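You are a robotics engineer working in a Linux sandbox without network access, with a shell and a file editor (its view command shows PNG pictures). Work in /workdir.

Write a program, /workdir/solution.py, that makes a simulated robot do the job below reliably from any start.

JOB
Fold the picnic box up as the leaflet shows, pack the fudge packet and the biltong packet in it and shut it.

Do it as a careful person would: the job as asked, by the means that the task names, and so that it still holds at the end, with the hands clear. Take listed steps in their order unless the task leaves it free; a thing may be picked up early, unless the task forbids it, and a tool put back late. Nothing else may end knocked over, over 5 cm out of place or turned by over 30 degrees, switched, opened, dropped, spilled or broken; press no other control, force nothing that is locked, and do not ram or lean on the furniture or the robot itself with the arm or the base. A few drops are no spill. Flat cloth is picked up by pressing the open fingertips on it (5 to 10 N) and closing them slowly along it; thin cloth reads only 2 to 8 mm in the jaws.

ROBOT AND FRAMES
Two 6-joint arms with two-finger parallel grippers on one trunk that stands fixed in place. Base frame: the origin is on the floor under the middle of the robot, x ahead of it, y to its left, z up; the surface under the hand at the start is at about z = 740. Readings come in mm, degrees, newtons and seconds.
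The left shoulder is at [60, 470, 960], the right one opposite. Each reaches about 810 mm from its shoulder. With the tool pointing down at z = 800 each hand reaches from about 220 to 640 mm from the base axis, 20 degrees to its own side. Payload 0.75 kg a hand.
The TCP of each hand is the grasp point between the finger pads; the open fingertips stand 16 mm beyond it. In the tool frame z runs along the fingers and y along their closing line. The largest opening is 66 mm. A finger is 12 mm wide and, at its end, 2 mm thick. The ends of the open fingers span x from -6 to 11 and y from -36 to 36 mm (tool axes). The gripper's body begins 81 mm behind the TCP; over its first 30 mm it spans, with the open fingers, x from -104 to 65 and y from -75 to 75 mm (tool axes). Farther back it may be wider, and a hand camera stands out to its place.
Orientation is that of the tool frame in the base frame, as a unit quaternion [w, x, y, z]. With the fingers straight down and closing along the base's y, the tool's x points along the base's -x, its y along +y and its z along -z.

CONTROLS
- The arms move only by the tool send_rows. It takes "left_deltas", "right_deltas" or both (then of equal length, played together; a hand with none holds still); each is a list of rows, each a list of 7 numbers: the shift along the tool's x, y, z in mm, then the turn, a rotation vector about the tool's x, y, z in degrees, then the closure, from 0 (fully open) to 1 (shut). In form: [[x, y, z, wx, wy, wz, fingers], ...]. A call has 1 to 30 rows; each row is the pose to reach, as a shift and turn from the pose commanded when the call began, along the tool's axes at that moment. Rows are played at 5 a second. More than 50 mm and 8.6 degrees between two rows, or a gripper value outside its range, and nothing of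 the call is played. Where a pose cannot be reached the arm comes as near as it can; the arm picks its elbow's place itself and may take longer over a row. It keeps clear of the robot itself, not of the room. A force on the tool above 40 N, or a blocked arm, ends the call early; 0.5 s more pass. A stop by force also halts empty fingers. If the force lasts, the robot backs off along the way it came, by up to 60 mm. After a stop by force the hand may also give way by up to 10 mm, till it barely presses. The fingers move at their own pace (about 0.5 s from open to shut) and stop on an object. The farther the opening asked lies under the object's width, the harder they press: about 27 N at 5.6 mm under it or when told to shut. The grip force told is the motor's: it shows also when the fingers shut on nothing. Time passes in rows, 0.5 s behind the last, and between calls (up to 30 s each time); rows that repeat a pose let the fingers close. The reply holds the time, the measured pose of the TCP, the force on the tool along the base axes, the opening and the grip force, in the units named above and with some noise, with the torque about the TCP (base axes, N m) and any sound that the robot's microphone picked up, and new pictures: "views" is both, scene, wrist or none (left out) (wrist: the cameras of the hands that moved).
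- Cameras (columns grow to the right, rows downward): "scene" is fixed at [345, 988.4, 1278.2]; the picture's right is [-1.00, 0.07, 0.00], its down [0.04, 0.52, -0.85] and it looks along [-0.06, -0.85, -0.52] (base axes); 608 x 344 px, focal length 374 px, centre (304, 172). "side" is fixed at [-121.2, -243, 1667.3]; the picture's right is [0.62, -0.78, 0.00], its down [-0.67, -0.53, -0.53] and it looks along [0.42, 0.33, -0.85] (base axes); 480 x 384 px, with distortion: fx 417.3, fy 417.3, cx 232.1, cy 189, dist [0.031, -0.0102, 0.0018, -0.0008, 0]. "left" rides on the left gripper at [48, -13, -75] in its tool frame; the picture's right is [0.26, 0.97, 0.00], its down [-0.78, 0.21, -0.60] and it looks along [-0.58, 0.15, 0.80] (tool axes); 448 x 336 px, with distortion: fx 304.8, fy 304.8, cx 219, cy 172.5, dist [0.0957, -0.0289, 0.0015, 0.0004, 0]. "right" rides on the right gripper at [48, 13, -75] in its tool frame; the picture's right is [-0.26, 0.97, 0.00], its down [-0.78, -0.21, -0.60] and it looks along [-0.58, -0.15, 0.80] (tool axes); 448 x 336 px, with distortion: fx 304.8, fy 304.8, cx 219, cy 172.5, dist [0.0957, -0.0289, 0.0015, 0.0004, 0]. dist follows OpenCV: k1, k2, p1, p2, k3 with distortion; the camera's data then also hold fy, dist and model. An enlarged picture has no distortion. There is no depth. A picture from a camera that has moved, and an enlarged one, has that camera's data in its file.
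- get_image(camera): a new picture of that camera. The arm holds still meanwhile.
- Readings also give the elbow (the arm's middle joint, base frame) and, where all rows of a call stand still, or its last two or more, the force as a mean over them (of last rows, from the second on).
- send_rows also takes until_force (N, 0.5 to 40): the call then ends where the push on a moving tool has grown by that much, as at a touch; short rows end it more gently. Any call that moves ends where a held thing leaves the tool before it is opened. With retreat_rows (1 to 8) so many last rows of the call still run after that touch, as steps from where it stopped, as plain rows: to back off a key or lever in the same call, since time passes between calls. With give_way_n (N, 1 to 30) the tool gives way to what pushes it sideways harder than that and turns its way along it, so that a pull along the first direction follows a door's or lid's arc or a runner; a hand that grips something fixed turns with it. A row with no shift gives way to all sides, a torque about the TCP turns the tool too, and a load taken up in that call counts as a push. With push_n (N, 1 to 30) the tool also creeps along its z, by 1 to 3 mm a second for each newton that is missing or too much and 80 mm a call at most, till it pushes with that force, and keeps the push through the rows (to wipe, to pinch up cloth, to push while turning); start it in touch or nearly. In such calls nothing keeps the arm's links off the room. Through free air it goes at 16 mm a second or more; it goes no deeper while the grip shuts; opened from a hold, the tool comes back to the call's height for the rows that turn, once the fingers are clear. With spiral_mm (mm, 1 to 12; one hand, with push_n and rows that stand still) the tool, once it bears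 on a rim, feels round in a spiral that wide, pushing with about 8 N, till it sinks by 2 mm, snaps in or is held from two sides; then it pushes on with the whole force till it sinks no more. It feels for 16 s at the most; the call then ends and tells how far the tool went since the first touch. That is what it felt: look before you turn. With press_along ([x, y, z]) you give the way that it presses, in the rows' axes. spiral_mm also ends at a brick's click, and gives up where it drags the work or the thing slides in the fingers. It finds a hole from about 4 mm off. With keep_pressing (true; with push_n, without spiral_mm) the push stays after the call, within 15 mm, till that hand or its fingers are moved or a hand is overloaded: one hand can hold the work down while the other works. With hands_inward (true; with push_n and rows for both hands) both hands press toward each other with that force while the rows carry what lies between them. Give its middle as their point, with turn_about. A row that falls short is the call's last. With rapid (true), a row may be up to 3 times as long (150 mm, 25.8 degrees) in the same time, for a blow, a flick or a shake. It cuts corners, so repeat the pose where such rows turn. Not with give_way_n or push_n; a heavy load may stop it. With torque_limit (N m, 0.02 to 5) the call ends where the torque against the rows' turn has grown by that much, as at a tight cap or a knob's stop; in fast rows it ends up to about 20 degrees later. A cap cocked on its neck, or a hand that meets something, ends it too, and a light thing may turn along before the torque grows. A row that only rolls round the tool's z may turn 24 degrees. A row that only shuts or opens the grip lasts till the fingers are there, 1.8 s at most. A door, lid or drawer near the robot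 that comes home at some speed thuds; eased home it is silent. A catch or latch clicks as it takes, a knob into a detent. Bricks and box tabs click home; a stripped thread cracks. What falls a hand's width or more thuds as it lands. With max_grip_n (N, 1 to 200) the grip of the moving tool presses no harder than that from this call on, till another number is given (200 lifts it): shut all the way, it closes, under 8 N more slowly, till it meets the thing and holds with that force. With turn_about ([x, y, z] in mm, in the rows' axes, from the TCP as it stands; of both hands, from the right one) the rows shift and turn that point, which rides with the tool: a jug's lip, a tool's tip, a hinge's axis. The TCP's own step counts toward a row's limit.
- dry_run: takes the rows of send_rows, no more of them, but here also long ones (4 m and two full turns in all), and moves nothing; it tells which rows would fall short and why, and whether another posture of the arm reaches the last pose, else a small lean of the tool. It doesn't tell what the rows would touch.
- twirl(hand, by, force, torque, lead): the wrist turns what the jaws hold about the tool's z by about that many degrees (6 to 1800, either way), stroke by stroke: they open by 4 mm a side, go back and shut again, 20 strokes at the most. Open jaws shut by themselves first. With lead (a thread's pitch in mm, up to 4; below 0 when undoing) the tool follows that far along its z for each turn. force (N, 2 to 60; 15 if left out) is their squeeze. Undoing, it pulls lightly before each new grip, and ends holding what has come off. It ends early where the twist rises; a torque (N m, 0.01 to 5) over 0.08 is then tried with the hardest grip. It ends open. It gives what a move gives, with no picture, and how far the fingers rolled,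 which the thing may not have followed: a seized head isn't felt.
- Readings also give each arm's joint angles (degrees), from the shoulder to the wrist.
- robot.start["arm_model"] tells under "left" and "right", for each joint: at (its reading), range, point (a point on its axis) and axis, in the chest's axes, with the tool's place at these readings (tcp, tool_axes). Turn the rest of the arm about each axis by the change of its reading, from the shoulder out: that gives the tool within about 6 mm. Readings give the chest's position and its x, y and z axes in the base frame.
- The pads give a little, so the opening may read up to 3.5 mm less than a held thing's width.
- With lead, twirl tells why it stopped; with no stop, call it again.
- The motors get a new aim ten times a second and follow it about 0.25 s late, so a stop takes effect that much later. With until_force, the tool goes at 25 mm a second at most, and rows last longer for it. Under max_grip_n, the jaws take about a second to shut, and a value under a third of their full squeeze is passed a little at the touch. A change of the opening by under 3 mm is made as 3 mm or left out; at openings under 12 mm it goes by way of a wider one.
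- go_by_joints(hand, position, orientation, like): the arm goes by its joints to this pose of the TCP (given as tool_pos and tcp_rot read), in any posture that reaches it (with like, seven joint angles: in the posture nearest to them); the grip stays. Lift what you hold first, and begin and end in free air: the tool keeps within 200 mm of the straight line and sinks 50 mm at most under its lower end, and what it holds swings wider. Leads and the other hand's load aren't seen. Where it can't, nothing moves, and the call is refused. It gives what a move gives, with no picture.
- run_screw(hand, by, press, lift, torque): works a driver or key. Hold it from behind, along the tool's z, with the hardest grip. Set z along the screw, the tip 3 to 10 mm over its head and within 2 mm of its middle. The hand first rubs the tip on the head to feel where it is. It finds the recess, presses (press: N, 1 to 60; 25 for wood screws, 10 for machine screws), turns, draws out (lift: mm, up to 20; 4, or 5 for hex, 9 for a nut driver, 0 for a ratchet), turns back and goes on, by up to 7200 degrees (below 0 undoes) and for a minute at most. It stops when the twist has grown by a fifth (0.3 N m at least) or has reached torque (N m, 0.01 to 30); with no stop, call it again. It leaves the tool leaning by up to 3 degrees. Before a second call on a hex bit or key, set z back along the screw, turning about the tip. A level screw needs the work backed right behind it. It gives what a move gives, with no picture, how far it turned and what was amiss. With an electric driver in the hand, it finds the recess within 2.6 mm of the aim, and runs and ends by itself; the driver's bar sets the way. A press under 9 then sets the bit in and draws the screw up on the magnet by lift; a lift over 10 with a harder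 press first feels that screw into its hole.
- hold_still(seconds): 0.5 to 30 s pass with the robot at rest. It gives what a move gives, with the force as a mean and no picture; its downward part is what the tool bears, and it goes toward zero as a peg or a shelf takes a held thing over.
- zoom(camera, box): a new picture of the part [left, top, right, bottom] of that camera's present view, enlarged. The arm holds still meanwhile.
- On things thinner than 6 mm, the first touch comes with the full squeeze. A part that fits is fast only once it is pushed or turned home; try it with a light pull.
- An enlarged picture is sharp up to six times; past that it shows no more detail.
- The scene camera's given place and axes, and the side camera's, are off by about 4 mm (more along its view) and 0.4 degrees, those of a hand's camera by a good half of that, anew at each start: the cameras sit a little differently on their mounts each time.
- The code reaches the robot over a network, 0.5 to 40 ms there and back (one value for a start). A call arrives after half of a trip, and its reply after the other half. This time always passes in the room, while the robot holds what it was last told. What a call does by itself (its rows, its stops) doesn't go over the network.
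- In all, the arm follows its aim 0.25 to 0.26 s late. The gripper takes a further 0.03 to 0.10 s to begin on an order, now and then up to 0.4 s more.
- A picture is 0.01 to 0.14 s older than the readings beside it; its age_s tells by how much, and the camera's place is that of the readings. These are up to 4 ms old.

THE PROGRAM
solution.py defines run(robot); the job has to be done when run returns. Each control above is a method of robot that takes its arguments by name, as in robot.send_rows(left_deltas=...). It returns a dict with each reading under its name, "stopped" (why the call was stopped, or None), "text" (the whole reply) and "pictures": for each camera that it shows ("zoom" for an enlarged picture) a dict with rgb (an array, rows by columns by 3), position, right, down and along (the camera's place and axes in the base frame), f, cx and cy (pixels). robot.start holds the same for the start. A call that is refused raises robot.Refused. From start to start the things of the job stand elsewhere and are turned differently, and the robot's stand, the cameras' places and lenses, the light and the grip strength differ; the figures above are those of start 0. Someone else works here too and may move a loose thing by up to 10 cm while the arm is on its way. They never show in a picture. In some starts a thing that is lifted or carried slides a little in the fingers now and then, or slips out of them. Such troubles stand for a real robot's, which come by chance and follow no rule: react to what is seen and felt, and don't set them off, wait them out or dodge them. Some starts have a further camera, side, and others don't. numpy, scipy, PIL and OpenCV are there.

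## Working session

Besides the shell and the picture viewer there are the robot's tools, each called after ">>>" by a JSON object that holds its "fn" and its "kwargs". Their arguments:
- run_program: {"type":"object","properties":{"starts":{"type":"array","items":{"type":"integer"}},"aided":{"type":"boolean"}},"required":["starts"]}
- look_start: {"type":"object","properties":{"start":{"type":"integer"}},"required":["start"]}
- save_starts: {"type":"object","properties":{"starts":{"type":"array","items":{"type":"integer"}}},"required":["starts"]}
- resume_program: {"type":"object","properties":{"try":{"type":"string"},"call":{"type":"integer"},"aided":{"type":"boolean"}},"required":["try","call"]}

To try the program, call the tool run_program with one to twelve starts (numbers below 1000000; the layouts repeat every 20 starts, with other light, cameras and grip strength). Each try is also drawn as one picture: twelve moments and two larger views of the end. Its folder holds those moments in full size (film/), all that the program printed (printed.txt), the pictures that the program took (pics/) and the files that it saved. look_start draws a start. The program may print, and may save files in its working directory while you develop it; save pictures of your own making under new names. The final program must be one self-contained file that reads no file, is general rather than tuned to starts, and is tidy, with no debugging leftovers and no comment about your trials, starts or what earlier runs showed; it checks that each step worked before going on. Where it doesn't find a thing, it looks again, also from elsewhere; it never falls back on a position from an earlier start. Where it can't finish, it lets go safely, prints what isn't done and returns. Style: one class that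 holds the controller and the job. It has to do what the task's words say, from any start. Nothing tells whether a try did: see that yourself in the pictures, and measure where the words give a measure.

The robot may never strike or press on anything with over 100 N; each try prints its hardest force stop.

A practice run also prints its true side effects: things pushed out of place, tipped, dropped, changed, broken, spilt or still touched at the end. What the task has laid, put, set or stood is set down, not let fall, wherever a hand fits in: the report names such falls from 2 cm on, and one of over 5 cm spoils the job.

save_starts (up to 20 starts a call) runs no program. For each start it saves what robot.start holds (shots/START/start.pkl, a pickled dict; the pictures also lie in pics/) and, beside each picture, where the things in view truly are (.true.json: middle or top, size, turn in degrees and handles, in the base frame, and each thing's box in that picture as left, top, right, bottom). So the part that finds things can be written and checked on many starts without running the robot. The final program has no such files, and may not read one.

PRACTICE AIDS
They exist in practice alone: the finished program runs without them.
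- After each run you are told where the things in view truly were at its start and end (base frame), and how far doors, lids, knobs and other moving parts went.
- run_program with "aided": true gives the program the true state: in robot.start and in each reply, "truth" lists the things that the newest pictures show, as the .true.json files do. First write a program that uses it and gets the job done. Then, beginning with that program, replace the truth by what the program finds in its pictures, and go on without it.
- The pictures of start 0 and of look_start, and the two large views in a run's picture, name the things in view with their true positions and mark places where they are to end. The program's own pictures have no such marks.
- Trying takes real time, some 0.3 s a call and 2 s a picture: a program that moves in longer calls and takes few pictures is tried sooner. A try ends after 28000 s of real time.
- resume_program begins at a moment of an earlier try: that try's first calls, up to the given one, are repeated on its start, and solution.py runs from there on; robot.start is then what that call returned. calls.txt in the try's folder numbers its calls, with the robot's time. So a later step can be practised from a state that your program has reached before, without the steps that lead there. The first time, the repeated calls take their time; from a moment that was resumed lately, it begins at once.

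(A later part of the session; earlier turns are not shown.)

```bash
cd /workdir; ls; ls dev src; wc -l src/*; cat src/p1.py src/p2.py src/p3.py
```

```text
__pycache__
dev
pics
runs
shots
solution.py
src
start0
dev:
_st.py
an.py
arm.py
ba.py
blank.png
blank_raw.png
build
cal.py
devjob.py
e1.py
e10.py
e11.py
e12.py
e13.py
e14.py
e15.py
e16.py
e17.py
e18.py
e19.py
e2.py
e20.py
e21.py
e22.py
e23.py
e24.py
e25.py
e26.py
e27.py
e28.py
e29.py
e3.py
e30.py
e31.py
e32.py
e33.py
e34.py
e4.py
e40.py
e41.py
e5.py
e6.py
e7.py
e8.py
e9.py
ed.py
geo.py
kin.py
l2
lay.py
lib.py
loc
m.png
m2.png
mk
mont.py
prim.py
rs
scene0.png
scene12.png
scene18.png
scene6.png
show
sim.py
sim2.py
st1.py
st2.py
st3.py
st4.py
st5.py
states.py
stiff.py
strk.py
summ.py
sw.sh
t.py
tab.py
tail.py
tp.py
tv.py
tv2.py
vis.py
x1.py

src:
p1.py
p2.py
p3.py
p4.py
p5.py
p6.py
p7.py
  154 src/p1.py
   92 src/p2.py
  154 src/p3.py
  269 src/p4.py
  154 src/p5.py
  386 src/p6.py
  185 src/p7.py
 1394 total
"""Fold the picnic box as its leaflet shows, pack the two packets in it and shut it.

Lengths are in mm, angles in degrees, forces in N. The box frame has its origin on the table under
the middle of the floor panel, u across the box (away from the robot), v toward the lid and z up.
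"""
import math
import re
from functools import partial
from itertools import product
from types import SimpleNamespace

import cv2
import numpy as np
from scipy.optimize import least_squares
from scipy.spatial.transform import Rotation


def vec(*values):
    return np.array(values, float)


def sin(angle):
    return math.sin(math.radians(angle))


def cos(angle):
    return math.cos(math.radians(angle))


def atan2(y, x):
    return math.degrees(math.atan2(y, x))


def norm(v):
    return float(np.linalg.norm(v))


def rot(turn):
    """The matrix of a rotation vector."""
    return cv2.Rodrigues(np.radians(np.asarray(turn, float)))[0]


def unrot(matrix):
    """The rotation vector of a matrix."""
    axis = vec(matrix[2, 1] - matrix[1, 2], matrix[0, 2] - matrix[2, 0], matrix[1, 0] - matrix[0, 1]) / 2
    return axis * atan2(norm(axis), (np.trace(matrix) - 1) / 2) / max(norm(axis), 1e-12)


def rx(angle):
    return rot((angle, 0, 0))


def ry(angle):
    return rot((0, angle, 0))


def rz(angle):
    return rot((0, 0, angle))


def to(point=None, rotation=None, gap=None, force=None):
    """A waypoint of a fingertip, with the force that it is to exert. What is left out stays as it was."""
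    return point, rotation, gap, force


def mirrored(outline, across=1, along=1):
    return [(u * across, v * along) for u, v in outline]


def cuboid(low, high, count=2):
    """Points along the edges of a cuboid."""
    grid = np.stack(np.meshgrid(*[np.linspace(0, 1, count)] * 3), -1).reshape(-1, 3)
    return vec(*low) + grid[(grid % 1 == 0).sum(1) >= 2] * (vec(*high) - vec(*low))


TABLE = 740.0
NONE, UP = vec(0, 0, 0), vec(0, 0, 1)
DOWN = np.diag([-1.0, 1.0, -1.0])

# The arms: six joints, soft and with friction.
JOINT_RANGE = vec((-175, 175), (-104, 70), (2, 178), (-175, 175), (-105, 126), (-175, 175))
UPPER_ARM, FOREARM, HAND = vec(60, 0, 300), 300.0, 200.0
STIFFNESS = np.radians(vec(60, 265, 227, 60, 45, 10.4))  # N m per degree
FRICTION = vec(0.3, 0.68, 0.3, 0.1, 0.2, 0.3)  # degrees by which a joint trails its command
SAG = vec(0, 0.8, 0.5, 0, -0.15, 0)
WIDEST = 66.0
HAND_SHAPE = np.vstack([
    cuboid((-22, -75, -111), (27, 75, -81), 9),
    cuboid((-104, -24, -152), (-25, 24, -104), 5),
    cuboid((-32, -35, -230), (32, 35, -120), 5),
    *[np.linspace((tip, 35 * side, 16), (root, 61 * side, -75), 8)
      for side in (1, -1) for tip, root in ((-2.5, -20), (7.5, 25))]])
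FINGER = vec(*[(x, y, z) for z, xs, ys in ((17, (-4, 9), (32, 37)), (-40, (-20, 25), (32, 55))) for x in xs for y in ys])
HAND_CAMERA = cuboid((39, 3, -97), (62, 23, -68), 3)
SHELF_FRONT, SHELF_BOTTOM, SHELF_TOP = 158.0, 790.0, 833.0
KEEP_OUT = 19.0  # the robot's own margin round its shelf
LEAFLET_LEAN, LEAFLET_HEIGHT = 0.364, 270.0
# Spread of what is calibrated: joint zeros, shoulder place, camera place, camera turn.
CALIBRATION_MEAN = vec(0, 0, 0, 0, 0, 0, 6, 0, 2.5, 0, 0, 0, 0, 0, 0)
CALIBRATION_SPREAD = vec(1, 1, 1, 3, 3, 3, 4, 4, 4, 2.5, 2.5, 2.5, 0.25, 0.25, 0.25)

# The blank. Each panel: its parent, a point on its crease, the crease's axis and its outline.
CARD = 2.8
SIDE = [(86.5, -88.3), (139.7, -88.3), (139.7, 88.3), (86.5, 88.3)]
EAR = [(89.5, 88.2), (137.7, 88.2), (137.7, 128), (127.7, 147.5), (89.5, 147.5)]
WING = [(82.2, 151), (90, 152.5), (99.5, 158.5), (109, 169), (118, 183), (126.7, 200), (126.7, 293), (82.2, 310.5)]
INNER = [(30, -202.5), (32.5, -205.3), (63.5, -205.3), (66, -202.5), (81.5, -202.5), (83.7, -151.3)]
PANELS = {
    "floor": (None, None, None, [(-86.5, -91.5), (86.5, -91.5), (86.5, 91.7), (-86.5, 91.7)]),
    "far side": ("floor", (86.5, 0), (0, -1), SIDE),
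    "near side": ("floor", (-86.5, 0), (0, 1), mirrored(SIDE, -1)),
    "far back ear": ("far side", (0, 88.2), (1, 0), EAR),
    "near back ear": ("near side", (0, 88.2), (1, 0), mirrored(EAR, -1)),
    "far front ear": ("far side", (0, -88.2), (-1, 0), mirrored(EAR, 1, -1)),
    "near front ear": ("near side", (0, -88.2), (-1, 0), mirrored(EAR, -1, -1)),
    "front wall": ("floor", (0, -91.5), (-1, 0), [(-88, -144.5), (88, -144.5), (88, -91.5), (-88, -91.5)]),
    "wall top": ("front wall", (0, -144.5), (-1, 0), [(-84, -151.3), (84, -151.3), (84, -144.5), (-84, -144.5)]),
    "inner wall": ("wall top", (0, -151.3), (-1, 0), INNER + mirrored(INNER, -1)[::-1]),
    "back wall": ("floor", (0, 91.7), (1, 0), [(-86.5, 91.7), (86.5, 91.7), (86.5, 144.7), (-86.5, 144.7)]),
    "lid": ("back wall", (0, 144.7), (1, 0), [(-82.2, 144.7), (82.2, 144.7), (82.2, 318.1), (-82.2, 318.1)]),
    "far wing": ("lid", (82.2, 0), (0, -1), WING),
    "near wing": ("lid", (-82.2, 0), (0, 1), mirrored(WING, -1)),
    "flap": ("lid", (0, 318.1), (1, 0), [(-77.5, 318.1), (77.5, 318.1), (65.7, 361.5), (-65.7, 361.5)]),
}
FAR_NEAR = {1: "far", -1: "near"}
PACKETS = {"biltong": vec(120, 50, 22), "fudge": vec(110, 45, 22)}
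PACKET_PLACES = {"biltong": 32, "fudge": -34}  # u of each packet in the box
PACKET_GRIP = 5.5

# The packets wait beyond PARKING_Y. That sets the box's lowest y while the tray is folded, while the wings are,
# and while it is packed.
TRAY_Y, WING_Y, PACKING_Y, PARKING_Y = 42.0, -82.0, -45.0, -190.0
# The v of the left and of the right hand while they look at a part of the box.
WATCH_TRAY, WATCH_FRONT, WATCH_LID, WATCH_BOX = (170, -170), (170, -260), (400, 0), (300, -170)


class PicnicBoxJob:
    """The controller of both arms, the reading of the hand cameras and the job itself."""

    def __init__(self, robot):
        self.robot = robot
        self.reading = robot.start
        self.left, self.right = self.arms = [self.new_arm("left", 1), self.new_arm("right", -1)]
        self.rims = {name: self.rim_points(panel[3]) for name, panel in PANELS.items()}
        self.surveys = []
        self.leaflet_x, self.edge_x, self.end_y = math.inf, -math.inf, -math.inf  # the free part of the table
        self.box = None  # x, y and yaw of the box frame
        self.folds = {name: 0.0 for name in PANELS if name != "floor"}
        self.expected = {}  # the folds that were worked on since the last look
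        self.views, self.watched = [], None
        self.packets = {}  # x, y and yaw of each
        self.landing = None  # while a packet is carried: the fingertips' height at which it stands on the table
        self.creased, self.clicked = set(), False

    # ---- Kinematics ----

    def new_arm(self, name, side):
        picture = self.robot.start["pictures"][name]
        arm = SimpleNamespace(name=name, side=side, shoulder=vec(60, 470 * side, 960), fix=CALIBRATION_MEAN.copy(),
                              gap=WIDEST, trim=-SAG, green=None)
        point, rotation = self.read_pose(arm)
        left, _, right = np.linalg.svd(np.stack([picture["right"], picture["down"], picture["along"]], 1))
        arm.mount = rotation.T @ (picture["position"] - point), rotation.T @ left @ right
        self.resync(arm)
        return arm

    def read_pose(self, arm):
        w, x, y, z = self.reading[arm.name + "_tcp_rot"]
        return vec(*self.reading[arm.name + "_tool_pos"]), Rotation.from_quat([x, y, z, w]).as_matrix()

    def read_joints(self, arm):
        return self.inverse(arm, *self.read_pose(arm))

    @staticmethod
    def links(arm, q):
        """The tool's pose for these joint angles, with each joint's axis and a point on it."""
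        base = rz(q[0])
        elbow = arm.shoulder + base @ ry(q[1]) @ UPPER_ARM
        fore = base @ ry(q[1] + q[2])
        wrist = elbow + fore[:, 2] * FOREARM
        twist = fore @ rz(q[3])
        tool = twist @ ry(q[4]) @ rz(q[5])
        axes = [UP, base[:, 1], base[:, 1], fore[:, 2], twist[:, 1], tool[:, 2]]
        return wrist + tool[:, 2] * HAND, tool, axes, [arm.shoulder, arm.shoulder, elbow, wrist, wrist, wrist]

    @staticmethod
    def inverse(arm, point, rotation):
        x, y, z = point - rotation[:, 2] * HAND - arm.shoulder
        upper, offset = norm(UPPER_ARM), atan2(UPPER_ARM[0], UPPER_ARM[2])
        bend = (x * x + y * y + z * z - upper ** 2 - FOREARM ** 2) / (2 * upper * FOREARM)
        if abs(bend) > 1:
            raise RuntimeError(f"the {arm.name} arm does not reach that far")
        bend = math.degrees(math.acos(bend))
        rise = atan2(math.hypot(x, y), z) - atan2(FOREARM * sin(bend), upper + FOREARM * cos(bend))
        wrist = (rz(atan2(y, x)) @ ry(rise + bend)).T @ rotation
        return vec(atan2(y, x), rise - offset, bend + offset, atan2(wrist[1, 2], wrist[0, 2]),
                   atan2(math.hypot(wrist[0, 2], wrist[1, 2]), wrist[2, 2]), atan2(wrist[2, 1], -wrist[2, 0]))

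    def true_pose(self, arm, q, fix=None):
        """Where the tool truly is when the motors read these angles."""
        fix = arm.fix if fix is None else fix
        point, rotation = self.links(arm, q + fix[:6])[:2]
        return point + fix[6:9], rotation

    def joints_for(self, arm, point, rotation):
        q = self.inverse(arm, point - arm.fix[6:9], rotation) - arm.fix[:6]
        if (q < JOINT_RANGE[:, 0] + 2).any() or (q > JOINT_RANGE[:, 1] - 2).any():
            raise RuntimeError(f"a joint of the {arm.name} arm would be at its end")
        return q

    @staticmethod
    def tip(finger=0, gap=0.0):
        """The tip of a finger (+1 or -1 along the tool's y) or, with 0, the point between both tips."""
        return vec(2.5, finger * gap / 2, 16)

    def tip_pose(self, arm, finger=0, q=None):
        """The place of a fingertip and the tool's rotation: as aimed at, or at the given joint angles."""
        point, rotation = self.true_pose(arm, arm.q if q is None else q)
        return point + rotation @ self.tip(finger, arm.gap), rotation

    def tip_error(self, arm, finger=0):
        return self.tip_pose(arm, finger, self.read_joints(arm))[0] - self.tip_pose(arm, finger)[0]

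    def hand_points(self, arm, q, true=True):
        point, rotation = self.true_pose(arm, q) if true else self.links(arm, q)[:2]
        return point + np.vstack([HAND_SHAPE, HAND_CAMERA * (1, -arm.side, 1)]) @ rotation.T

    def room(self, arm, q):
        """How many mm this posture has to spare toward the robot's shelf and the leaflets."""
        def from_shelf(points):
            ahead, beyond = points[:, 0] - SHELF_FRONT, np.maximum(points[:, 2] - SHELF_TOP, SHELF_BOTTOM - points[:, 2])
            return np.where((ahead > 0) & (beyond > 0), np.hypot(ahead, beyond), np.maximum(ahead, beyond)).min()

        points = self.hand_points(arm, q)
        height = points[:, 2] - TABLE
        leaflet = np.maximum(self.leaflet_x + LEAFLET_LEAN * height - points[:, 0], height - LEAFLET_HEIGHT).min()
        return min(from_shelf(self.hand_points(arm, q, False)) - KEEP_OUT, from_shelf(points) - 6, leaflet - 6)

    def room_at(self, arm, point, rotation, finger=0, gap=0.0):
        """The same for a pose of a fingertip, with the arm's reach counted in."""
        try:
            q = self.joints_for(arm, point - rotation @ self.tip(finger, gap), rotation)
        except RuntimeError:
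            return -100.0
        return min(self.room(arm, q), q[2] - 30, 67 - q[1], q[4] - 12)

    # ---- Moving the arms ----

    def call(self, control, **arguments):
        try:
            self.reading = getattr(self.robot, control)(**arguments)
        except self.robot.Refused as refusal:
            raise RuntimeError(str(refusal)) from None
        self.clicked |= "click" in str(self.reading.get("heard", ""))
        return self.reading

    def relax(self, arm):
        """Take the measured pose as the aim."""
        arm.q, arm.force, arm.load, arm.trail = self.read_joints(arm), NONE, np.zeros(6), np.zeros(6)

    def resync(self, arm):
        """Take it as the command too, as the robot does at a stop."""
        self.relax(arm)
        arm.command, arm.zeroed = self.read_pose(arm), False

    def rezero(self, arm):
        """Command the present aim as an absolute pose, so that the rows start from a known one again."""
        arm.trim = -SAG
        arm.command = point, rotation = self.links(arm, arm.q + arm.trail * FRICTION + arm.trim)[:2]
        x, y, z, w = Rotation.from_matrix(rotation).as_quat().tolist()
        self.call("go_by_joints", hand=arm.name, position=point.tolist(), orientation=[w, x, y, z],
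                  like=list(self.reading[arm.name + "_joint angles"]))
        arm.zeroed = True

    def row(self, arm, point, rotation, gap, force=NONE, finger=0):
        """One step of a path: joint angles, opening, force, and how far that force bends the joints."""
        q = self.joints_for(arm, point - rotation @ self.tip(finger, gap), rotation)
        axes, pivots = self.links(arm, q + arm.fix[:6])[2:]
        torques = (np.cross(point - arm.fix[6:9] - np.array(pivots), force) * axes).sum(1) / 1000
        return q, gap, force, torques / STIFFNESS

    def line(self, arm, aims, finger=0, mm=25, newtons=5):
        """The rows that take a fingertip straight from waypoint to waypoint."""
        last, rows = (*self.tip_pose(arm, finger), arm.gap, arm.force), []
        for aim in aims:
            aim = [old if new is None else new for old, new in zip(last, aim)]
            shift, turn, widening, push = aim[0] - last[0], unrot(last[1].T @ aim[1]), aim[2] - last[2], aim[3] - last[3]
            count = math.ceil(max(1e-6, norm(shift) / mm, norm(turn) / 6.5, abs(widening) / 22, norm(push) / newtons))
            rows += [self.row(arm, last[0] + shift * s, last[1] @ rot(turn * s), last[2] + widening * s, last[3] + push * s, finger)
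                     for s in np.arange(1, count + 1) / count]
            last = aim
        return rows

    def swing(self, arm, start, end, gap):
        """The rows that take the joints evenly from one posture to another."""
        poses = [self.links(arm, start + (end - start) * s)[:2] for s in np.linspace(0, 1, 9)]
        count = math.ceil(8 * max(max(1e-6, norm(b[0] - a[0]) / 40, norm(unrot(a[1].T @ b[1])) / 7.5) for a, b in zip(poses, poses[1:])))
        return [(start + (end - start) * s, gap, NONE, np.zeros(6)) for s in np.arange(1, count + 1) / count]

    def still(self, arm, count=1, gap=None):
        return [(arm.q, arm.gap if gap is None else gap, arm.force, arm.load)] * count

    def command_for(self, arm, row):
        """The pose to command so that the soft, sticky joints come to this row."""
        q, arm.gap, arm.force, load = row
        arm.trail = np.clip(arm.trail + (q + load - arm.q - arm.load) / 0.12, -1, 1)
        arm.q, arm.load = q, load
        return self.links(arm, q + load + arm.trail * FRICTION + arm.trim)[:2]

    def play(self, *moves, **options):
        """Play (arm, rows) pairs together. A stop raises, unless only a held thing left the fingers."""
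        self.watched = None
        while any(rows for _, rows in moves):
            done, deltas, ends = 0, {arm.name + "_deltas": [] for arm, _ in moves}, []
            starts = last = [arm.command for arm, _ in moves]
            while len(ends) <= 26 and any(rows[done:] for _, rows in moves):
                poses = [self.command_for(arm, (rows[done:] or self.still(arm))[0]) for arm, rows in moves]
                steps = [(b[0] - a[0], unrot(a[1].T @ b[1])) for a, b in zip(last, poses)]
                count = math.ceil(max(max(1e-6, norm(shift) / 48, norm(turn) / 8.4) for shift, turn in steps))
                for (arm, _), start, (point, rotation), (shift, turn) in zip(moves, starts, last, steps):
                    deltas[arm.name + "_deltas"] += [
                        [*(start[1].T @ (point + shift * s - start[0])).tolist(), *unrot(start[1].T @ rotation @ rot(turn * s)).tolist(),
                         float(np.clip(1 - arm.gap / WIDEST, 0, 1))] for s in np.arange(1, count + 1) / count]
                ends += [done] * count
                done, last = done + 1, poses
            final = not any(rows[done:] for _, rows in moves)
            reply = self.call("send_rows", **deltas, **{key: value for key, value in options.items() if final or key != "views"})
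            for (arm, _), pose in zip(moves, last):
                arm.command = pose
            if reply["stopped"] and "left the tool" in reply["stopped"]:
                for arm in self.arms:
                    arm.command, arm.zeroed = self.read_pose(arm), False
                done = ends[int(re.search(r"row (\d+)", reply["stopped"])[1]) - 1]
                moves = [(arm, next((rows[done:] for mover, rows in moves if mover is arm), None) or self.still(arm)) for arm in self.arms]
                continue
            trouble = reply["stopped"] or next((f"{key}: {value}" for key, value in reply.items() if "out of reach" in key), None)
            if trouble:
                for arm in self.arms:
                    self.resync(arm)
                raise RuntimeError(trouble)
            moves = [(arm, rows[done:]) for arm, rows in moves]

    def move(self, arm, *aims, finger=0, mm=25, newtons=5, **options):
        self.play((arm, self.line(arm, aims, finger, mm, newtons)), **options)

    def settle(self, *arms):
        """Trim the commands until the free hands have come to their aims."""
        for _ in range(3):
            off = [arm for arm in arms if norm(self.tip_error(arm)) > 1.2]
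            if not off:
                return
            for arm in off:
                lag = arm.q - self.read_joints(arm)
                lag *= np.abs(lag) > 0.08
                arm.trail = np.where(lag != 0, np.sign(lag), arm.trail)
                arm.trim = np.clip(arm.trim + 0.8 * lag, -2, 2)
            self.play(*[(arm, self.still(arm)) for arm in off])

    def free_height(self):
        """A height for the fingertips that clears the box."""
        top = TABLE if self.box is None else np.vstack(self.panels(self.box, self.folds))[:, 2].max()
        return max(top + 35, TABLE + 90)

    def rise(self, *arms):
        """Take the load off these hands and lift them straight up until they are clear."""
        moves, height = [], self.free_height()
        for arm in arms:
            point = min((self.tip_pose(arm, finger)[0] for finger in (1, -1)), key=lambda tip: tip[2])
            aims = [to(force=NONE)] * bool(arm.force.any())
            aims += [to(self.tip_pose(arm)[0] + UP * (height - point[2]))] * bool(point[2] < height - 8)
            moves.append((arm, self.line(arm, aims, newtons=10)))
        self.play(*moves)
        for arm in arms:
            if not arm.zeroed:
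                self.rezero(arm)

    def fly(self, *goals, **options):
        """Bring free hands, each given with a fingertip's pose, an opening and that finger, above the box to there."""
        self.rise(*[goal[0] for goal in goals])
        moves, height = [], self.free_height()
        for arm, point, rotation, gap, finger in goals:
            end = self.row(arm, vec(*point[:2], max(point[2], height)), rotation, gap, NONE, finger)[0]
            routes = [self.swing(arm, arm.q, end, gap)]
            for lift in (50, 100):
                middle, turned = self.true_pose(arm, (arm.q + end) / 2)
                if min(self.room(arm, row[0]) for row in routes[-1]) < 0:
                    via = self.joints_for(arm, middle + UP * lift, turned)
                    routes.append(self.swing(arm, arm.q, via, gap) + self.swing(arm, via, end, gap))
            moves.append((arm, routes[-1] + routes[-1][-1:]))
        self.play(*moves, **options)

    def hop(self, *goals):
        """The same, and then straight down to the pose. The first approach after a look checks that the box has stayed."""
        options = {"views": "wrist"} if self.watched else {}
        self.fly(*goals, **options)
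        self.check_box()
        self.play(*[(arm, self.line(arm, [to(point)], finger, 20)) for arm, point, _, _, finger in goals], **options)
        self.check_box()
        self.settle(*[goal[0] for goal in goals])
```

```bash
cd /workdir; cat src/p4.py src/p5.py
```

```text
    # ---- The model of the box ----

    @staticmethod
    def rim_points(outline):
        """Points along a panel's outline: u, v, the rim's direction and its outward normal."""
        outline = np.array(outline, float)
        outward = np.sign(cv2.contourArea(outline.astype(np.float32), True))
        rows = []
        for start, end in zip(outline, np.roll(outline, -1, 0)):
            length = norm(end - start)
            way = (end - start) / length
            rows += [(*(start + way * s), *way, way[1] * outward, -way[0] * outward) for s in np.arange(3, length - 2.9, 5)]
        return np.array(rows)

    @staticmethod
    def panel_frames(box, folds):
        """For each panel the rotation and shift that take its flat u, v into the base frame."""
        frames = {"floor": (rz(box[2]), vec(box[0], box[1], TABLE + CARD / 2))}
        for name, (parent, crease, axis, _) in list(PANELS.items())[1:]:
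            rotation, shift = frames[parent]
            turned = rotation @ rot(vec(*axis, 0) * folds[name])
            frames[name] = turned, shift + (rotation - turned) @ vec(*crease, 0)
        return frames

    def panels(self, box, folds):
        return [np.array(PANELS[name][3]) @ rotation[:, :2].T + shift
                for name, (rotation, shift) in self.panel_frames(box, folds).items()]

    @staticmethod
    def packet_corners(name, pose, floor=TABLE):
        size = PACKETS[name]
        return [cuboid(size * (-0.5, -0.5, 0), size * (0.5, 0.5, 1)) @ rz(pose[2]).T + (pose[0], pose[1], floor)]

    def at(self, u, v, z, box=None):
        """A point of the box frame in the base frame."""
        x, y, yaw = self.box if box is None else box
        return vec(x, y, TABLE) + rz(yaw) @ vec(u, v, z)

    def way(self, u, v, z=0):
        return rz(self.box[2]) @ vec(u, v, z)

    def tool(self, lean=0, roll=0, turn=0, box=None):
        """Fingers down and closing along v; then turned about z, rolled toward +u and leant toward -v."""
        return rz((self.box if box is None else box)[2]) @ rx(lean) @ ry(roll) @ rz(turn) @ DOWN

    def arc(self, u, v, outward):
        """The function that gives a point of a panel's outer face from the panel's angle and the distance from its crease."""
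        crease = self.at(u, v, CARD / 2)
        return lambda angle, radius: (crease + outward * (radius * cos(angle) + CARD / 2 * sin(angle))
                                      + UP * (radius * sin(angle) - CARD / 2 * cos(angle)))

    def on_lid(self, wall, lid, along, out=0):
        """A point of the lid for these folds: along from its crease and out from its middle plane."""
        slope = wall + lid
        return self.at(0, 91.7 + 53 * cos(wall) + along * cos(slope) + out * sin(slope),
                       CARD / 2 + 53 * sin(wall) + along * sin(slope) - out * cos(slope))

    # ---- Pictures ----

    def camera_pose(self, arm, q, fix=None):
        fix = arm.fix if fix is None else fix
        point, rotation = self.true_pose(arm, q, fix)
        return point + rotation @ (arm.mount[0] + fix[9:12]), rotation @ arm.mount[1] @ rot(fix[12:15])

    def view_of(self, arm, picture):
        """Sort a hand camera's pixels by their colour, which is taken relative to that of the table."""
        rgb = cv2.GaussianBlur(picture["rgb"].astype(np.float32), (0, 0), 0.8) + 4
        warm, blue, light = np.log(rgb[..., 0] / rgb[..., 1]), np.log(rgb[..., 2] / rgb[..., 1]), rgb.max(2)
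        greenish = (warm < -0.01) & (2 * warm + blue < -0.28) & (blue < -0.03) & (blue > -0.55) & (light > 70) & (light < 245)
        if greenish.mean() > 0.04 or arm.green is None:
            arm.green = np.median(warm[greenish]), np.median(blue[greenish])
        warm, blue, lit = warm - arm.green[0], blue - arm.green[1], light > 48
        colours = {
            "table": lit & (warm < 0.09) & (blue < 0.13) & (blue > -0.2),
            "card": lit & ((warm > 0.24) | (light > 250) & (warm > 0.12)) & (warm < 0.66) & (blue < -0.03) & (blue > -0.9 * warm - 0.04),
            "white": (light > 150) & (warm > 0.07) & (warm < 0.34) & (blue > 0.06),
            "ground": lit & (warm > 0.6) & (blue < -0.45) & (blue < -0.6 * warm),
            "fudge": (light > 80) & (warm > 0.08) & (blue < -0.3) & (blue < 0.1 - 2.2 * warm),
            "biltong": lit & (warm > 0.62) & (blue > -0.22 * warm),
        }
        free = np.ones(light.shape, np.uint8)
        for finger in (1, -1):
            pixels = self.project(picture, (FINGER * (1, finger, 1) - arm.mount[0]) @ arm.mount[1])
            cv2.fillConvexPoly(free, cv2.convexHull(np.stack(pixels, 1).astype(np.int32)), 0)
        colours = {name: cv2.morphologyEx(mask * free, cv2.MORPH_OPEN, np.ones((3, 3))).astype(np.float32) for name, mask in colours.items()}
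        q = self.read_joints(arm)
        view = SimpleNamespace(arm=arm, q=q, lens=picture, colours=colours, tint=(rgb[..., 0] - rgb[..., 1]) / (rgb.sum(2) + 40))
        view.eye, view.axes = self.camera_pose(arm, q)
        return view

    @staticmethod
    def project(lens, rays):
        """The columns and rows of directions given in a camera's axes."""
        x, y = (rays[..., i] / np.maximum(rays[..., 2], 1e-3) for i in (0, 1))
        k1, k2, p1, p2, k3 = lens.get("dist", (0, 0, 0, 0, 0))
        r2 = np.minimum(x * x + y * y, 1.5)
        scale = 1 + r2 * (k1 + r2 * (k2 + r2 * k3))
        column = lens["cx"] - 0.5 + lens["f"] * (x * scale + 2 * p1 * x * y + p2 * (r2 + 2 * x * x))
        row = lens["cy"] - 0.5 + lens.get("fy", lens["f"]) * (y * scale + p1 * (r2 + 2 * y * y) + 2 * p2 * x * y)
        return [np.clip(a, -9999, 9999).astype(np.float32) for a in (column, row)]

    def sample(self, view, image, places):
        """What an image of this view shows at places (x, y) of the table; 0 outside the picture."""
        rays = (np.concatenate([places, np.full_like(places[..., :1], TABLE)], -1) - view.eye) @ view.axes
        return cv2.remap(image, *self.project(view.lens, rays), cv2.INTER_LINEAR)

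    @staticmethod
    def shadow(eye, points):
        """The places of the table that these points hide from an eye."""
        return eye[:2] + (points[:, :2] - eye[:2]) * ((eye[2] - TABLE) / np.maximum(eye[2] - points[:, 2], 20))[:, None]

    @staticmethod
    def grid(corner, shape, cell):
        return np.stack(np.meshgrid(np.arange(shape[1]), np.arange(shape[0])), -1) * float(cell) + corner

    @staticmethod
    def paint(outlines, corner, shape, cell):
        mask = np.zeros(shape, np.uint8)
        for outline in outlines:
            cv2.fillConvexPoly(mask, cv2.convexHull(np.round((outline - corner) / cell * 16).astype(np.int32)), 1, shift=4)
        return mask

    @staticmethod
    def evidence(view, thing):
        """For each pixel: +1 where it speaks for this thing, below 0 where it speaks against it."""
        colours = view.colours
        if thing == "card":
            return colours["card"] - colours["table"] - 0.5 * (colours["ground"] + colours["white"])
        own = cv2.morphologyEx(colours[thing], cv2.MORPH_CLOSE, np.ones((9, 9)))
        return own - (1 - own) * (colours["table"] + colours["ground"] + 0.5 * colours["card"])

    def match(self, views, thing, solids, guess, reach, turns, cell):
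        """The pose (x, y, yaw) near a guess at which a shape covers most of its colour, and that area."""
        steps = int(reach / cell)
        shapes = [[[self.shadow(view.eye, solid) for solid in solids(guess + (0, 0, turn))] for turn in turns] for view in views]
        extent = np.vstack([outline for by_view in shapes for shape in by_view for outline in shape])
        corner = extent.min(0) - cell
        size = tuple(((extent.max(0) - corner) / cell + 2).astype(int)[::-1])
        places = self.grid(corner - steps * cell, np.add(size, 2 * steps), cell)
        scores = 0
        for view, by_view in zip(views, shapes):
            seen = self.sample(view, self.evidence(view, thing), places)
            scores = scores + np.array([cv2.matchTemplate(seen, self.paint(shape, corner, size, cell).astype(np.float32), cv2.TM_CCORR)
                                        for shape in by_view]) * cell ** 2
        offsets = np.arange(-steps, steps + 1) * cell
        scores -= np.hypot(offsets, offsets[:, None]) + np.abs(turns)[:, None, None] * 0.5
        weights = np.exp((scores - scores.max()) / (12 * cell)) * (scores > scores.max() - 36 * cell)
        turn, row, column = np.unravel_index(scores.argmax(), scores.shape)
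        near = np.ix_(*(np.arange(max(i - 3, 0), min(i + 4, n)) for i, n in zip((turn, row, column), scores.shape)))
        weights = weights[near] / weights[near].sum()
        return guess + [(weights * a).sum() for a in (offsets[near[2]], offsets[near[1]], np.asarray(turns)[near[0]])], scores.max()

    def edges(self, view, box, folds, reach):
        """Where the picture shows card against table near the outline that the model throws on the table."""
        frames = self.panel_frames(box, folds)
        corner = box[:2] - 600
        covered = self.paint([self.shadow(view.eye, panel) for panel in self.panels(box, folds)], corner, (1200, 1200), 1)
        found = []
        for name, (rotation, shift) in frames.items():
            rim = self.rims[name]
            eye = rotation.T @ (view.eye - shift)
            rim_hidden = ((eye[:2] - rim[:, :2]) * rim[:, 4:6]).sum(1) < 0
            local = np.c_[rim[:, :2], rim_hidden * np.sign(eye[2]) * CARD / 2]
            points = local @ rotation.T + shift
            places = self.shadow(view.eye, points)
            along, out = (self.shadow(view.eye, points + rim[:, i:i + 2] @ rotation[:, :2].T) - places for i in (2, 4))
            normals = along[:, ::-1] * (1, -1) / np.linalg.norm(along, axis=1)[:, None]
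            normals *= np.sign((normals * out).sum(1))[:, None]
            free = [covered[tuple(np.clip(places + normals * d - corner + 0.5, 0, 1199).astype(int).T[::-1])] == 0 for d in (3, 7)]
            keep = free[0] & free[1]
            found.append(np.c_[np.full(keep.sum(), len(found)), local[keep], places[keep], normals[keep]])
        found = np.vstack(found)
        places, normals = found[:, 4:6], found[:, 6:8]
        rays = np.c_[places, np.full(len(places), TABLE)] - view.eye
        distance = np.linalg.norm(rays, axis=1)
        pixel = distance / view.lens["f"] / np.sqrt(1 - ((rays[:, :2] * normals).sum(1) / distance) ** 2)
        offsets = np.arange(-reach - 5, reach + 5.1, 0.5)
        lines = places[:, None] + (offsets * pixel[:, None])[..., None] * normals[:, None]
        tint, card, table = (self.sample(view, image, lines) for image in (view.tint, view.colours["card"], view.colours["table"]))
        step = (tint[:, 7:-13] - tint[:, 13:-7]) * (np.maximum(card[:, :-20], card[:, 4:-16]) > 0.5) * (np.maximum(table[:, 20:], table[:, 16:-4]) > 0.5)
        best = (step * np.exp(-(offsets[10:-10] / reach / 1.5) ** 2)).argmax(1)
        rows = np.arange(len(best))
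        good = step[rows, best] > 0.02
        hits = lines[rows, best + 10]
        return SimpleNamespace(panel=found[good, 0].astype(int), local=found[good, 1:4], normals=normals[good], pixel=pixel[good],
                               rays=(np.c_[hits, np.full(len(hits), TABLE)] - view.eye)[good] @ view.axes)

    def fit(self, views, box, folds, spread, reaches):
        """Fit the cameras' pose, the box's pose and the folds to the edges in these views.

        spread holds how unsure the first of these 6 + 3 + 14 numbers are; the others stay.
        """
        def state(x):
            moved = [SimpleNamespace(**{**vars(view), "eye": view.eye + x[:3], "axes": rot(x[3:6]) @ view.axes}) for view in views]
            x = np.r_[x, np.zeros(9 + len(folds) - len(x))]
            return moved, box + x[6:9], {name: angle + change for (name, angle), change in zip(folds.items(), x[9:])}

        def misses(x):
            moved, pose, angles = state(x)
            rotations, shifts = (np.array(a) for a in zip(*self.panel_frames(pose, angles).values()))
            return np.concatenate([
                ((self.shadow(view.eye, np.einsum("nij,nj->ni", rotations[edge.panel], edge.local) + shifts[edge.panel])
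                  - self.shadow(view.eye, view.eye + edge.rays @ view.axes.T)) * edge.normals).sum(1) / edge.pixel
                for view, edge in zip(moved, seen)])

        x, prior = np.zeros(len(spread)), np.diag(1 / np.square(spread))
        for reach in reaches:
            moved, pose, angles = state(x)
            seen = [self.edges(view, pose, angles, reach) for view in moved]
            miss = misses(x)
            if len(miss) < 15:
                return None
            slopes = np.stack([(misses(x + step) - miss) / 0.01 for step in np.eye(len(x)) * 0.01], 1)
            change = np.zeros(len(x))
            for width in np.maximum(0.7, reach / vec(3, 4, 6, 8, 10, 12)):
                left = miss + slopes @ change
                weights = 0.3 / width ** 2 / (1 + (left / width / 2) ** 2) ** 2
                information = slopes.T @ (slopes * weights[:, None])
                change -= np.linalg.solve(information + prior, slopes.T @ (weights * left) + prior @ (x + change))
            x += change
        moved, pose, angles = state(x)
        return SimpleNamespace(views=moved, box=pose, folds=angles, information=information, agreeing=int((np.abs(left) < 1.5).sum()),
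                               unsure=np.sqrt(np.diag(np.linalg.inv(information + prior))),
                               wrong=np.mean([sum(self.mismatch(view, pose, angles)) for view in moved]))

    def mismatch(self, view, box, folds, slack=2):
        """The areas in which a view shows table for the model's card, and card on the table beside it."""
        corner, shape = box[:2] - (330, 330), (250, 220)
        places = self.grid(corner, shape, 3)
        model = self.paint([self.shadow(view.eye, panel) for panel in self.panels(box, folds)], corner, shape, 3)
        kernel = np.ones((2 * slack + 1,) * 2, np.uint8)
        beside = (cv2.dilate(model, np.ones((21, 21))) - cv2.dilate(model, kernel)) * (places[..., 0] < self.leaflet_x)
        return [9.0 * cv2.erode((self.sample(view, view.colours[colour], places) > 0.9) * mask, np.ones((2, 2))).sum()
                for colour, mask in (("table", cv2.erode(model, kernel)), ("card", beside))]

    # ---- Calibration on the flat blank ----

    def sight_blank(self, view, box):
        """Where a camera truly is relative to the flat blank, and how well each direction of that is known."""
        rough, area = self.match([view], "card", lambda pose: self.panels(pose, self.folds), box, 70, np.arange(-9, 10, 3), 4)
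        fit = area > 3000 and self.fit([view], rough, self.folds, vec(15, 15, 15, 4, 4, 4), (24, 16, 10, 6, 4, 3))
        if not fit or fit.agreeing < 30 or fit.wrong > 1500:
            return None
        spread = np.linalg.inv(fit.information + np.eye(6) * 1e-6) + np.diag(vec(0.3, 0.3, 0.3, 0.06, 0.06, 0.06) ** 2)
        return SimpleNamespace(view=view, eye=fit.views[0].eye, axes=fit.views[0].axes, box=fit.box,
                               weight=np.linalg.cholesky(np.linalg.inv(spread)).T)

    def adjust(self):
        """Find both arms' errors, and the blank's pose in each survey, that explain all sightings best."""
        def misses(x):
            rows = [(x[:30] - np.tile(CALIBRATION_MEAN, 2)) / np.tile(CALIBRATION_SPREAD, 2)]
            for survey, box in zip(self.surveys, x[30:].reshape(-1, 3)):
                for sight in survey.sights:
                    arm = sight.view.arm
                    eye, axes = self.camera_pose(arm, sight.view.q, x[:15] if arm is self.left else x[15:30])
                    back = rz(sight.box[2] - box[2])
                    eye = self.at(0, 0, 0, sight.box) + back @ (eye - self.at(0, 0, 0, box))
                    rows.append(sight.weight @ np.r_[eye - sight.eye, unrot(back @ axes @ sight.axes.T)])
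            return np.concatenate(rows)

        start = np.concatenate([arm.fix for arm in self.arms] + [survey.box for survey in self.surveys])
        x = least_squares(misses, start, method="lm", max_nfev=8 * len(start)).x
        self.left.fix, self.right.fix = x[:15], x[15:30]
        errors = iter(np.linalg.norm(misses(x)[30:].reshape(-1, 6), axis=1))
        for survey, box in zip(self.surveys, x[30:].reshape(-1, 3)):
            survey.box = box
            for sight in survey.sights:
                sight.error = next(errors)

    def snap(self, *poses):
        """Take a picture with each of these hands, given with its fingertips' pose."""
        self.fly(*[(arm, point, rotation, WIDEST, 0) for arm, point, rotation in poses], views="wrist")
        return [self.view_of(arm, self.reading["pictures"][arm.name]) for arm, _, _ in poses]

    def overview(self, shift=0):
        """Six views of the table from high up."""
        views = []
        for poses in ((((320, 330, 1075), ry(28)), ((320, -230, 1075), ry(28))),
                      (((360, 170, 1055), rx(-30) @ rz(90)), ((360, -200, 1055), rx(30) @ rz(-90))),
                      (((360, 430, 1035), rx(-5) @ rz(-90)), ((330, -70, 1035), ry(20) @ rx(15)))):
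            views += self.snap(*[(arm, vec(*point) + (0, shift, 0), turn @ DOWN) for arm, (point, turn) in zip(self.arms, poses)])
        return views

    def close_ups(self):
        """Six views of the flat blank, each with the hand turned in another way."""
        views = []
        for pair in (((0, 130, rx(-5) @ rz(-90)), (0, -50, rx(10) @ rz(90))),
                     ((20, 250, rx(-30) @ ry(15)), (20, -110, rx(35) @ ry(15))),
                     ((0, 280, rx(-10) @ rz(90)), (0, -190, rx(35) @ rz(-90)))):
            poses = []
            for arm, (u, v, turn) in zip(self.arms, pair):
                x, y, z = self.at(u, v, 0) - turn @ DOWN @ (arm.mount[0] + 290 * arm.mount[1][:, 2] - self.tip())
                while y > 0 and self.room_at(arm, vec(np.clip(x, 290, 380), y, z), turn @ DOWN) < 0:
                    y -= 20
                poses.append((arm, vec(np.clip(x, 290, 380), y, z), turn @ DOWN))
            views += self.snap(*poses)
        return views

    def calibrate(self, views):
        """Add these views of the flat blank to the calibration. Tells whether they agree well enough for that."""
        sights = [sight for sight in (self.sight_blank(view, self.box) for view in views) if sight]
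        survey, fixes = SimpleNamespace(box=self.box, sights=sights), [arm.fix for arm in self.arms]
        self.surveys.append(survey)
        while all(sum(sight.view.arm is arm for sight in sights) >= 2 for arm in self.arms) and len(sights) >= 0.55 * len(views):
            self.adjust()
            worst = int(np.argmax([sight.error for sight in sights]))
            self.note("calibrate", np.array([sight.error for sight in sights]), survey.box)  # dbg
            if sights[worst].error < 3.5:
                self.box = survey.box
                for view in views:
                    view.eye, view.axes = self.camera_pose(view.arm, view.q)
                return True
            del sights[worst]
        self.surveys.pop()
        self.left.fix, self.right.fix = fixes
        return False

    # ---- Finding things ----

    def find_blank(self, views):
        self.box, area = self.match(views, "card", lambda pose: self.panels(pose, self.folds), vec(340, 140, 0), 240, np.arange(-60, 61, 4), 6)
        return area > 60000

    def measure_table(self, views):
        """Find the table's near edge, its right end and the foot of the leaflets."""
        places = self.grid(vec(100, -700), (600, 350), 2)
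        table, white, ground = (sum(self.sample(view, view.colours[name], places) for view in views) for name in ("table", "white", "ground"))

        def border(profile):
            total = np.cumsum(profile)
            return 2 * np.flatnonzero(total >= total.max() - 0.2 * np.abs(profile).max())[[0, -1]].mean() + 1

        self.leaflet_x = 100 + border((table - white)[250:].sum(0))
        self.edge_x = 100 + border((ground + 0.02 - table)[250:400].sum(0))
        self.end_y = -700 + border((ground + 0.02 - table)[:, 90:190].sum(1))

    def find_packet(self, name, views, reach=400):
        """Find a packet within reach of where it was last seen. Tells whether it is there."""
        solid = partial(self.packet_corners, name)
        pose, area = self.match(views, name, solid, self.packets.get(name, vec(360, -100, 0)), reach, np.arange(-90, 90, 10), 4)
        if area < 2500:
            return False
        self.packets[name] = self.match(views, name, solid, pose, 8, np.arange(-8, 8.1, 2), 1)[0]
        self.note("packet", name, self.packets[name], area)  # dbg
        return True

    def survey(self):
        """Find the blank, the packets and the free part of the table, and calibrate the arms on the blank."""
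        for shift in (0, 60, -60, 0):
            views = self.overview(shift)
            if self.find_blank(views):
                views += self.close_ups()
                if self.calibrate(views) and all(self.find_packet(name, views) for name in PACKETS):
                    return self.measure_table(views)
        raise RuntimeError("the blank or a packet cannot be seen")

    def scan_folds(self, views, box):
        """The angles of the folds that were worked on at which the box's outline best fits these views."""
        corner, shape = box[:2] - 450, (330, 300)
        seen = [self.sample(view, self.evidence(view, "card"), self.grid(corner, shape, 3)) for view in views]

        def score(folds):
            panels = self.panels(box, folds)
            area = sum(9 * (image * self.paint([self.shadow(view.eye, panel) for panel in panels], corner, shape, 3)).sum()
                       for view, image in zip(views, seen))
            return area - 1.5 * sum(abs(folds[name] - angle) for name, angle in self.expected.items())

        results = []
        for folds in ({**self.folds, **self.expected}, self.folds):
            for name in list(self.expected) * 2:
                angles = [folds[name], *range(-60 if "ear" in name else 0, 130, 5)]
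                folds = max(({**folds, name: angle} for angle in angles), key=score)
            results.append(folds)
        return max(results, key=score)

    def read_box(self, views):
        """Bring the box's pose and folds up to date from these views. Tells whether they show it well enough."""
        box, fits = self.box, []
        for reach in (0, 24, 180):
            if reach:
                folds = fits[-1].folds if fits else {**self.folds, **self.expected}
                box = self.match(views, "card", lambda pose: self.panels(pose, folds), self.box, reach, np.arange(-8, 9) * (1 + reach / 90), 4)[0]
            folds = self.scan_folds(views, box)
            spread = [0.01] * 6 + [6, 6, 2] + [5 if name in self.expected else 2 if abs(angle) > 2 else 0.5 for name, angle in folds.items()]
            fit = self.fit(views, box, folds, spread, (14, 8, 5, 3))
            fits += [fit] if fit else []
            self.note("fit", reach, fit and (fit.box, fit.agreeing, fit.wrong, fit.unsure[6:9]))  # dbg
            if fit and fit.wrong < 400 and fit.agreeing > 40 and (fit.unsure[6:9] < (1.5, 1.5, 0.7)).all():
                self.box, self.folds, self.expected = fit.box, fit.folds, {}
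                return True
        return False

    def look(self, watch):
        """Look at the box with both hands; where it is not seen well, also from other places."""
        if self.watched == watch:
            return
        self.views = []
        for u, v, z, lean in ((0, 0, 200, 50), (-50, 40, 260, 42), (40, -40, 290, 35)):
            x = np.clip(self.box[0] + u, 280, 420)
            self.views += self.snap(*[(arm, vec(x, self.box[1] + place + v * arm.side, TABLE + z), rx(-arm.side * lean) @ rz(90 * arm.side) @ DOWN)
                                      for arm, place in zip(self.arms, watch)])
            if self.read_box(self.views):
                self.watched = watch
                return
        raise RuntimeError("the box cannot be made out")

    def check_box(self):
        """Raise if the pictures of the last reading show the table where the box should be."""
        for arm in self.arms:
            if arm.name in self.reading.get("pictures", {}):
                missing = self.mismatch(self.view_of(arm, self.reading["pictures"][arm.name]), self.box, self.folds, 4)[0]
                self.note("missing", missing)  # dbg
                if missing > 600:
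                    self.expected = {}
                    raise RuntimeError("the box has been moved")

    def seek_packet(self, name):
        """Look for a packet from above, first where it was and then all over the table."""
        y = min(self.packets[name][1] - 130, 0)
        if not self.find_packet(name, self.snap((self.right, vec(np.clip(self.packets[name][0], 290, 420), y, 980), rx(45) @ rz(-90) @ DOWN)), 160):
            if not any(self.find_packet(name, self.overview(shift), 500) for shift in (0, -100)):
                raise RuntimeError(f"the {name} packet cannot be seen")
```

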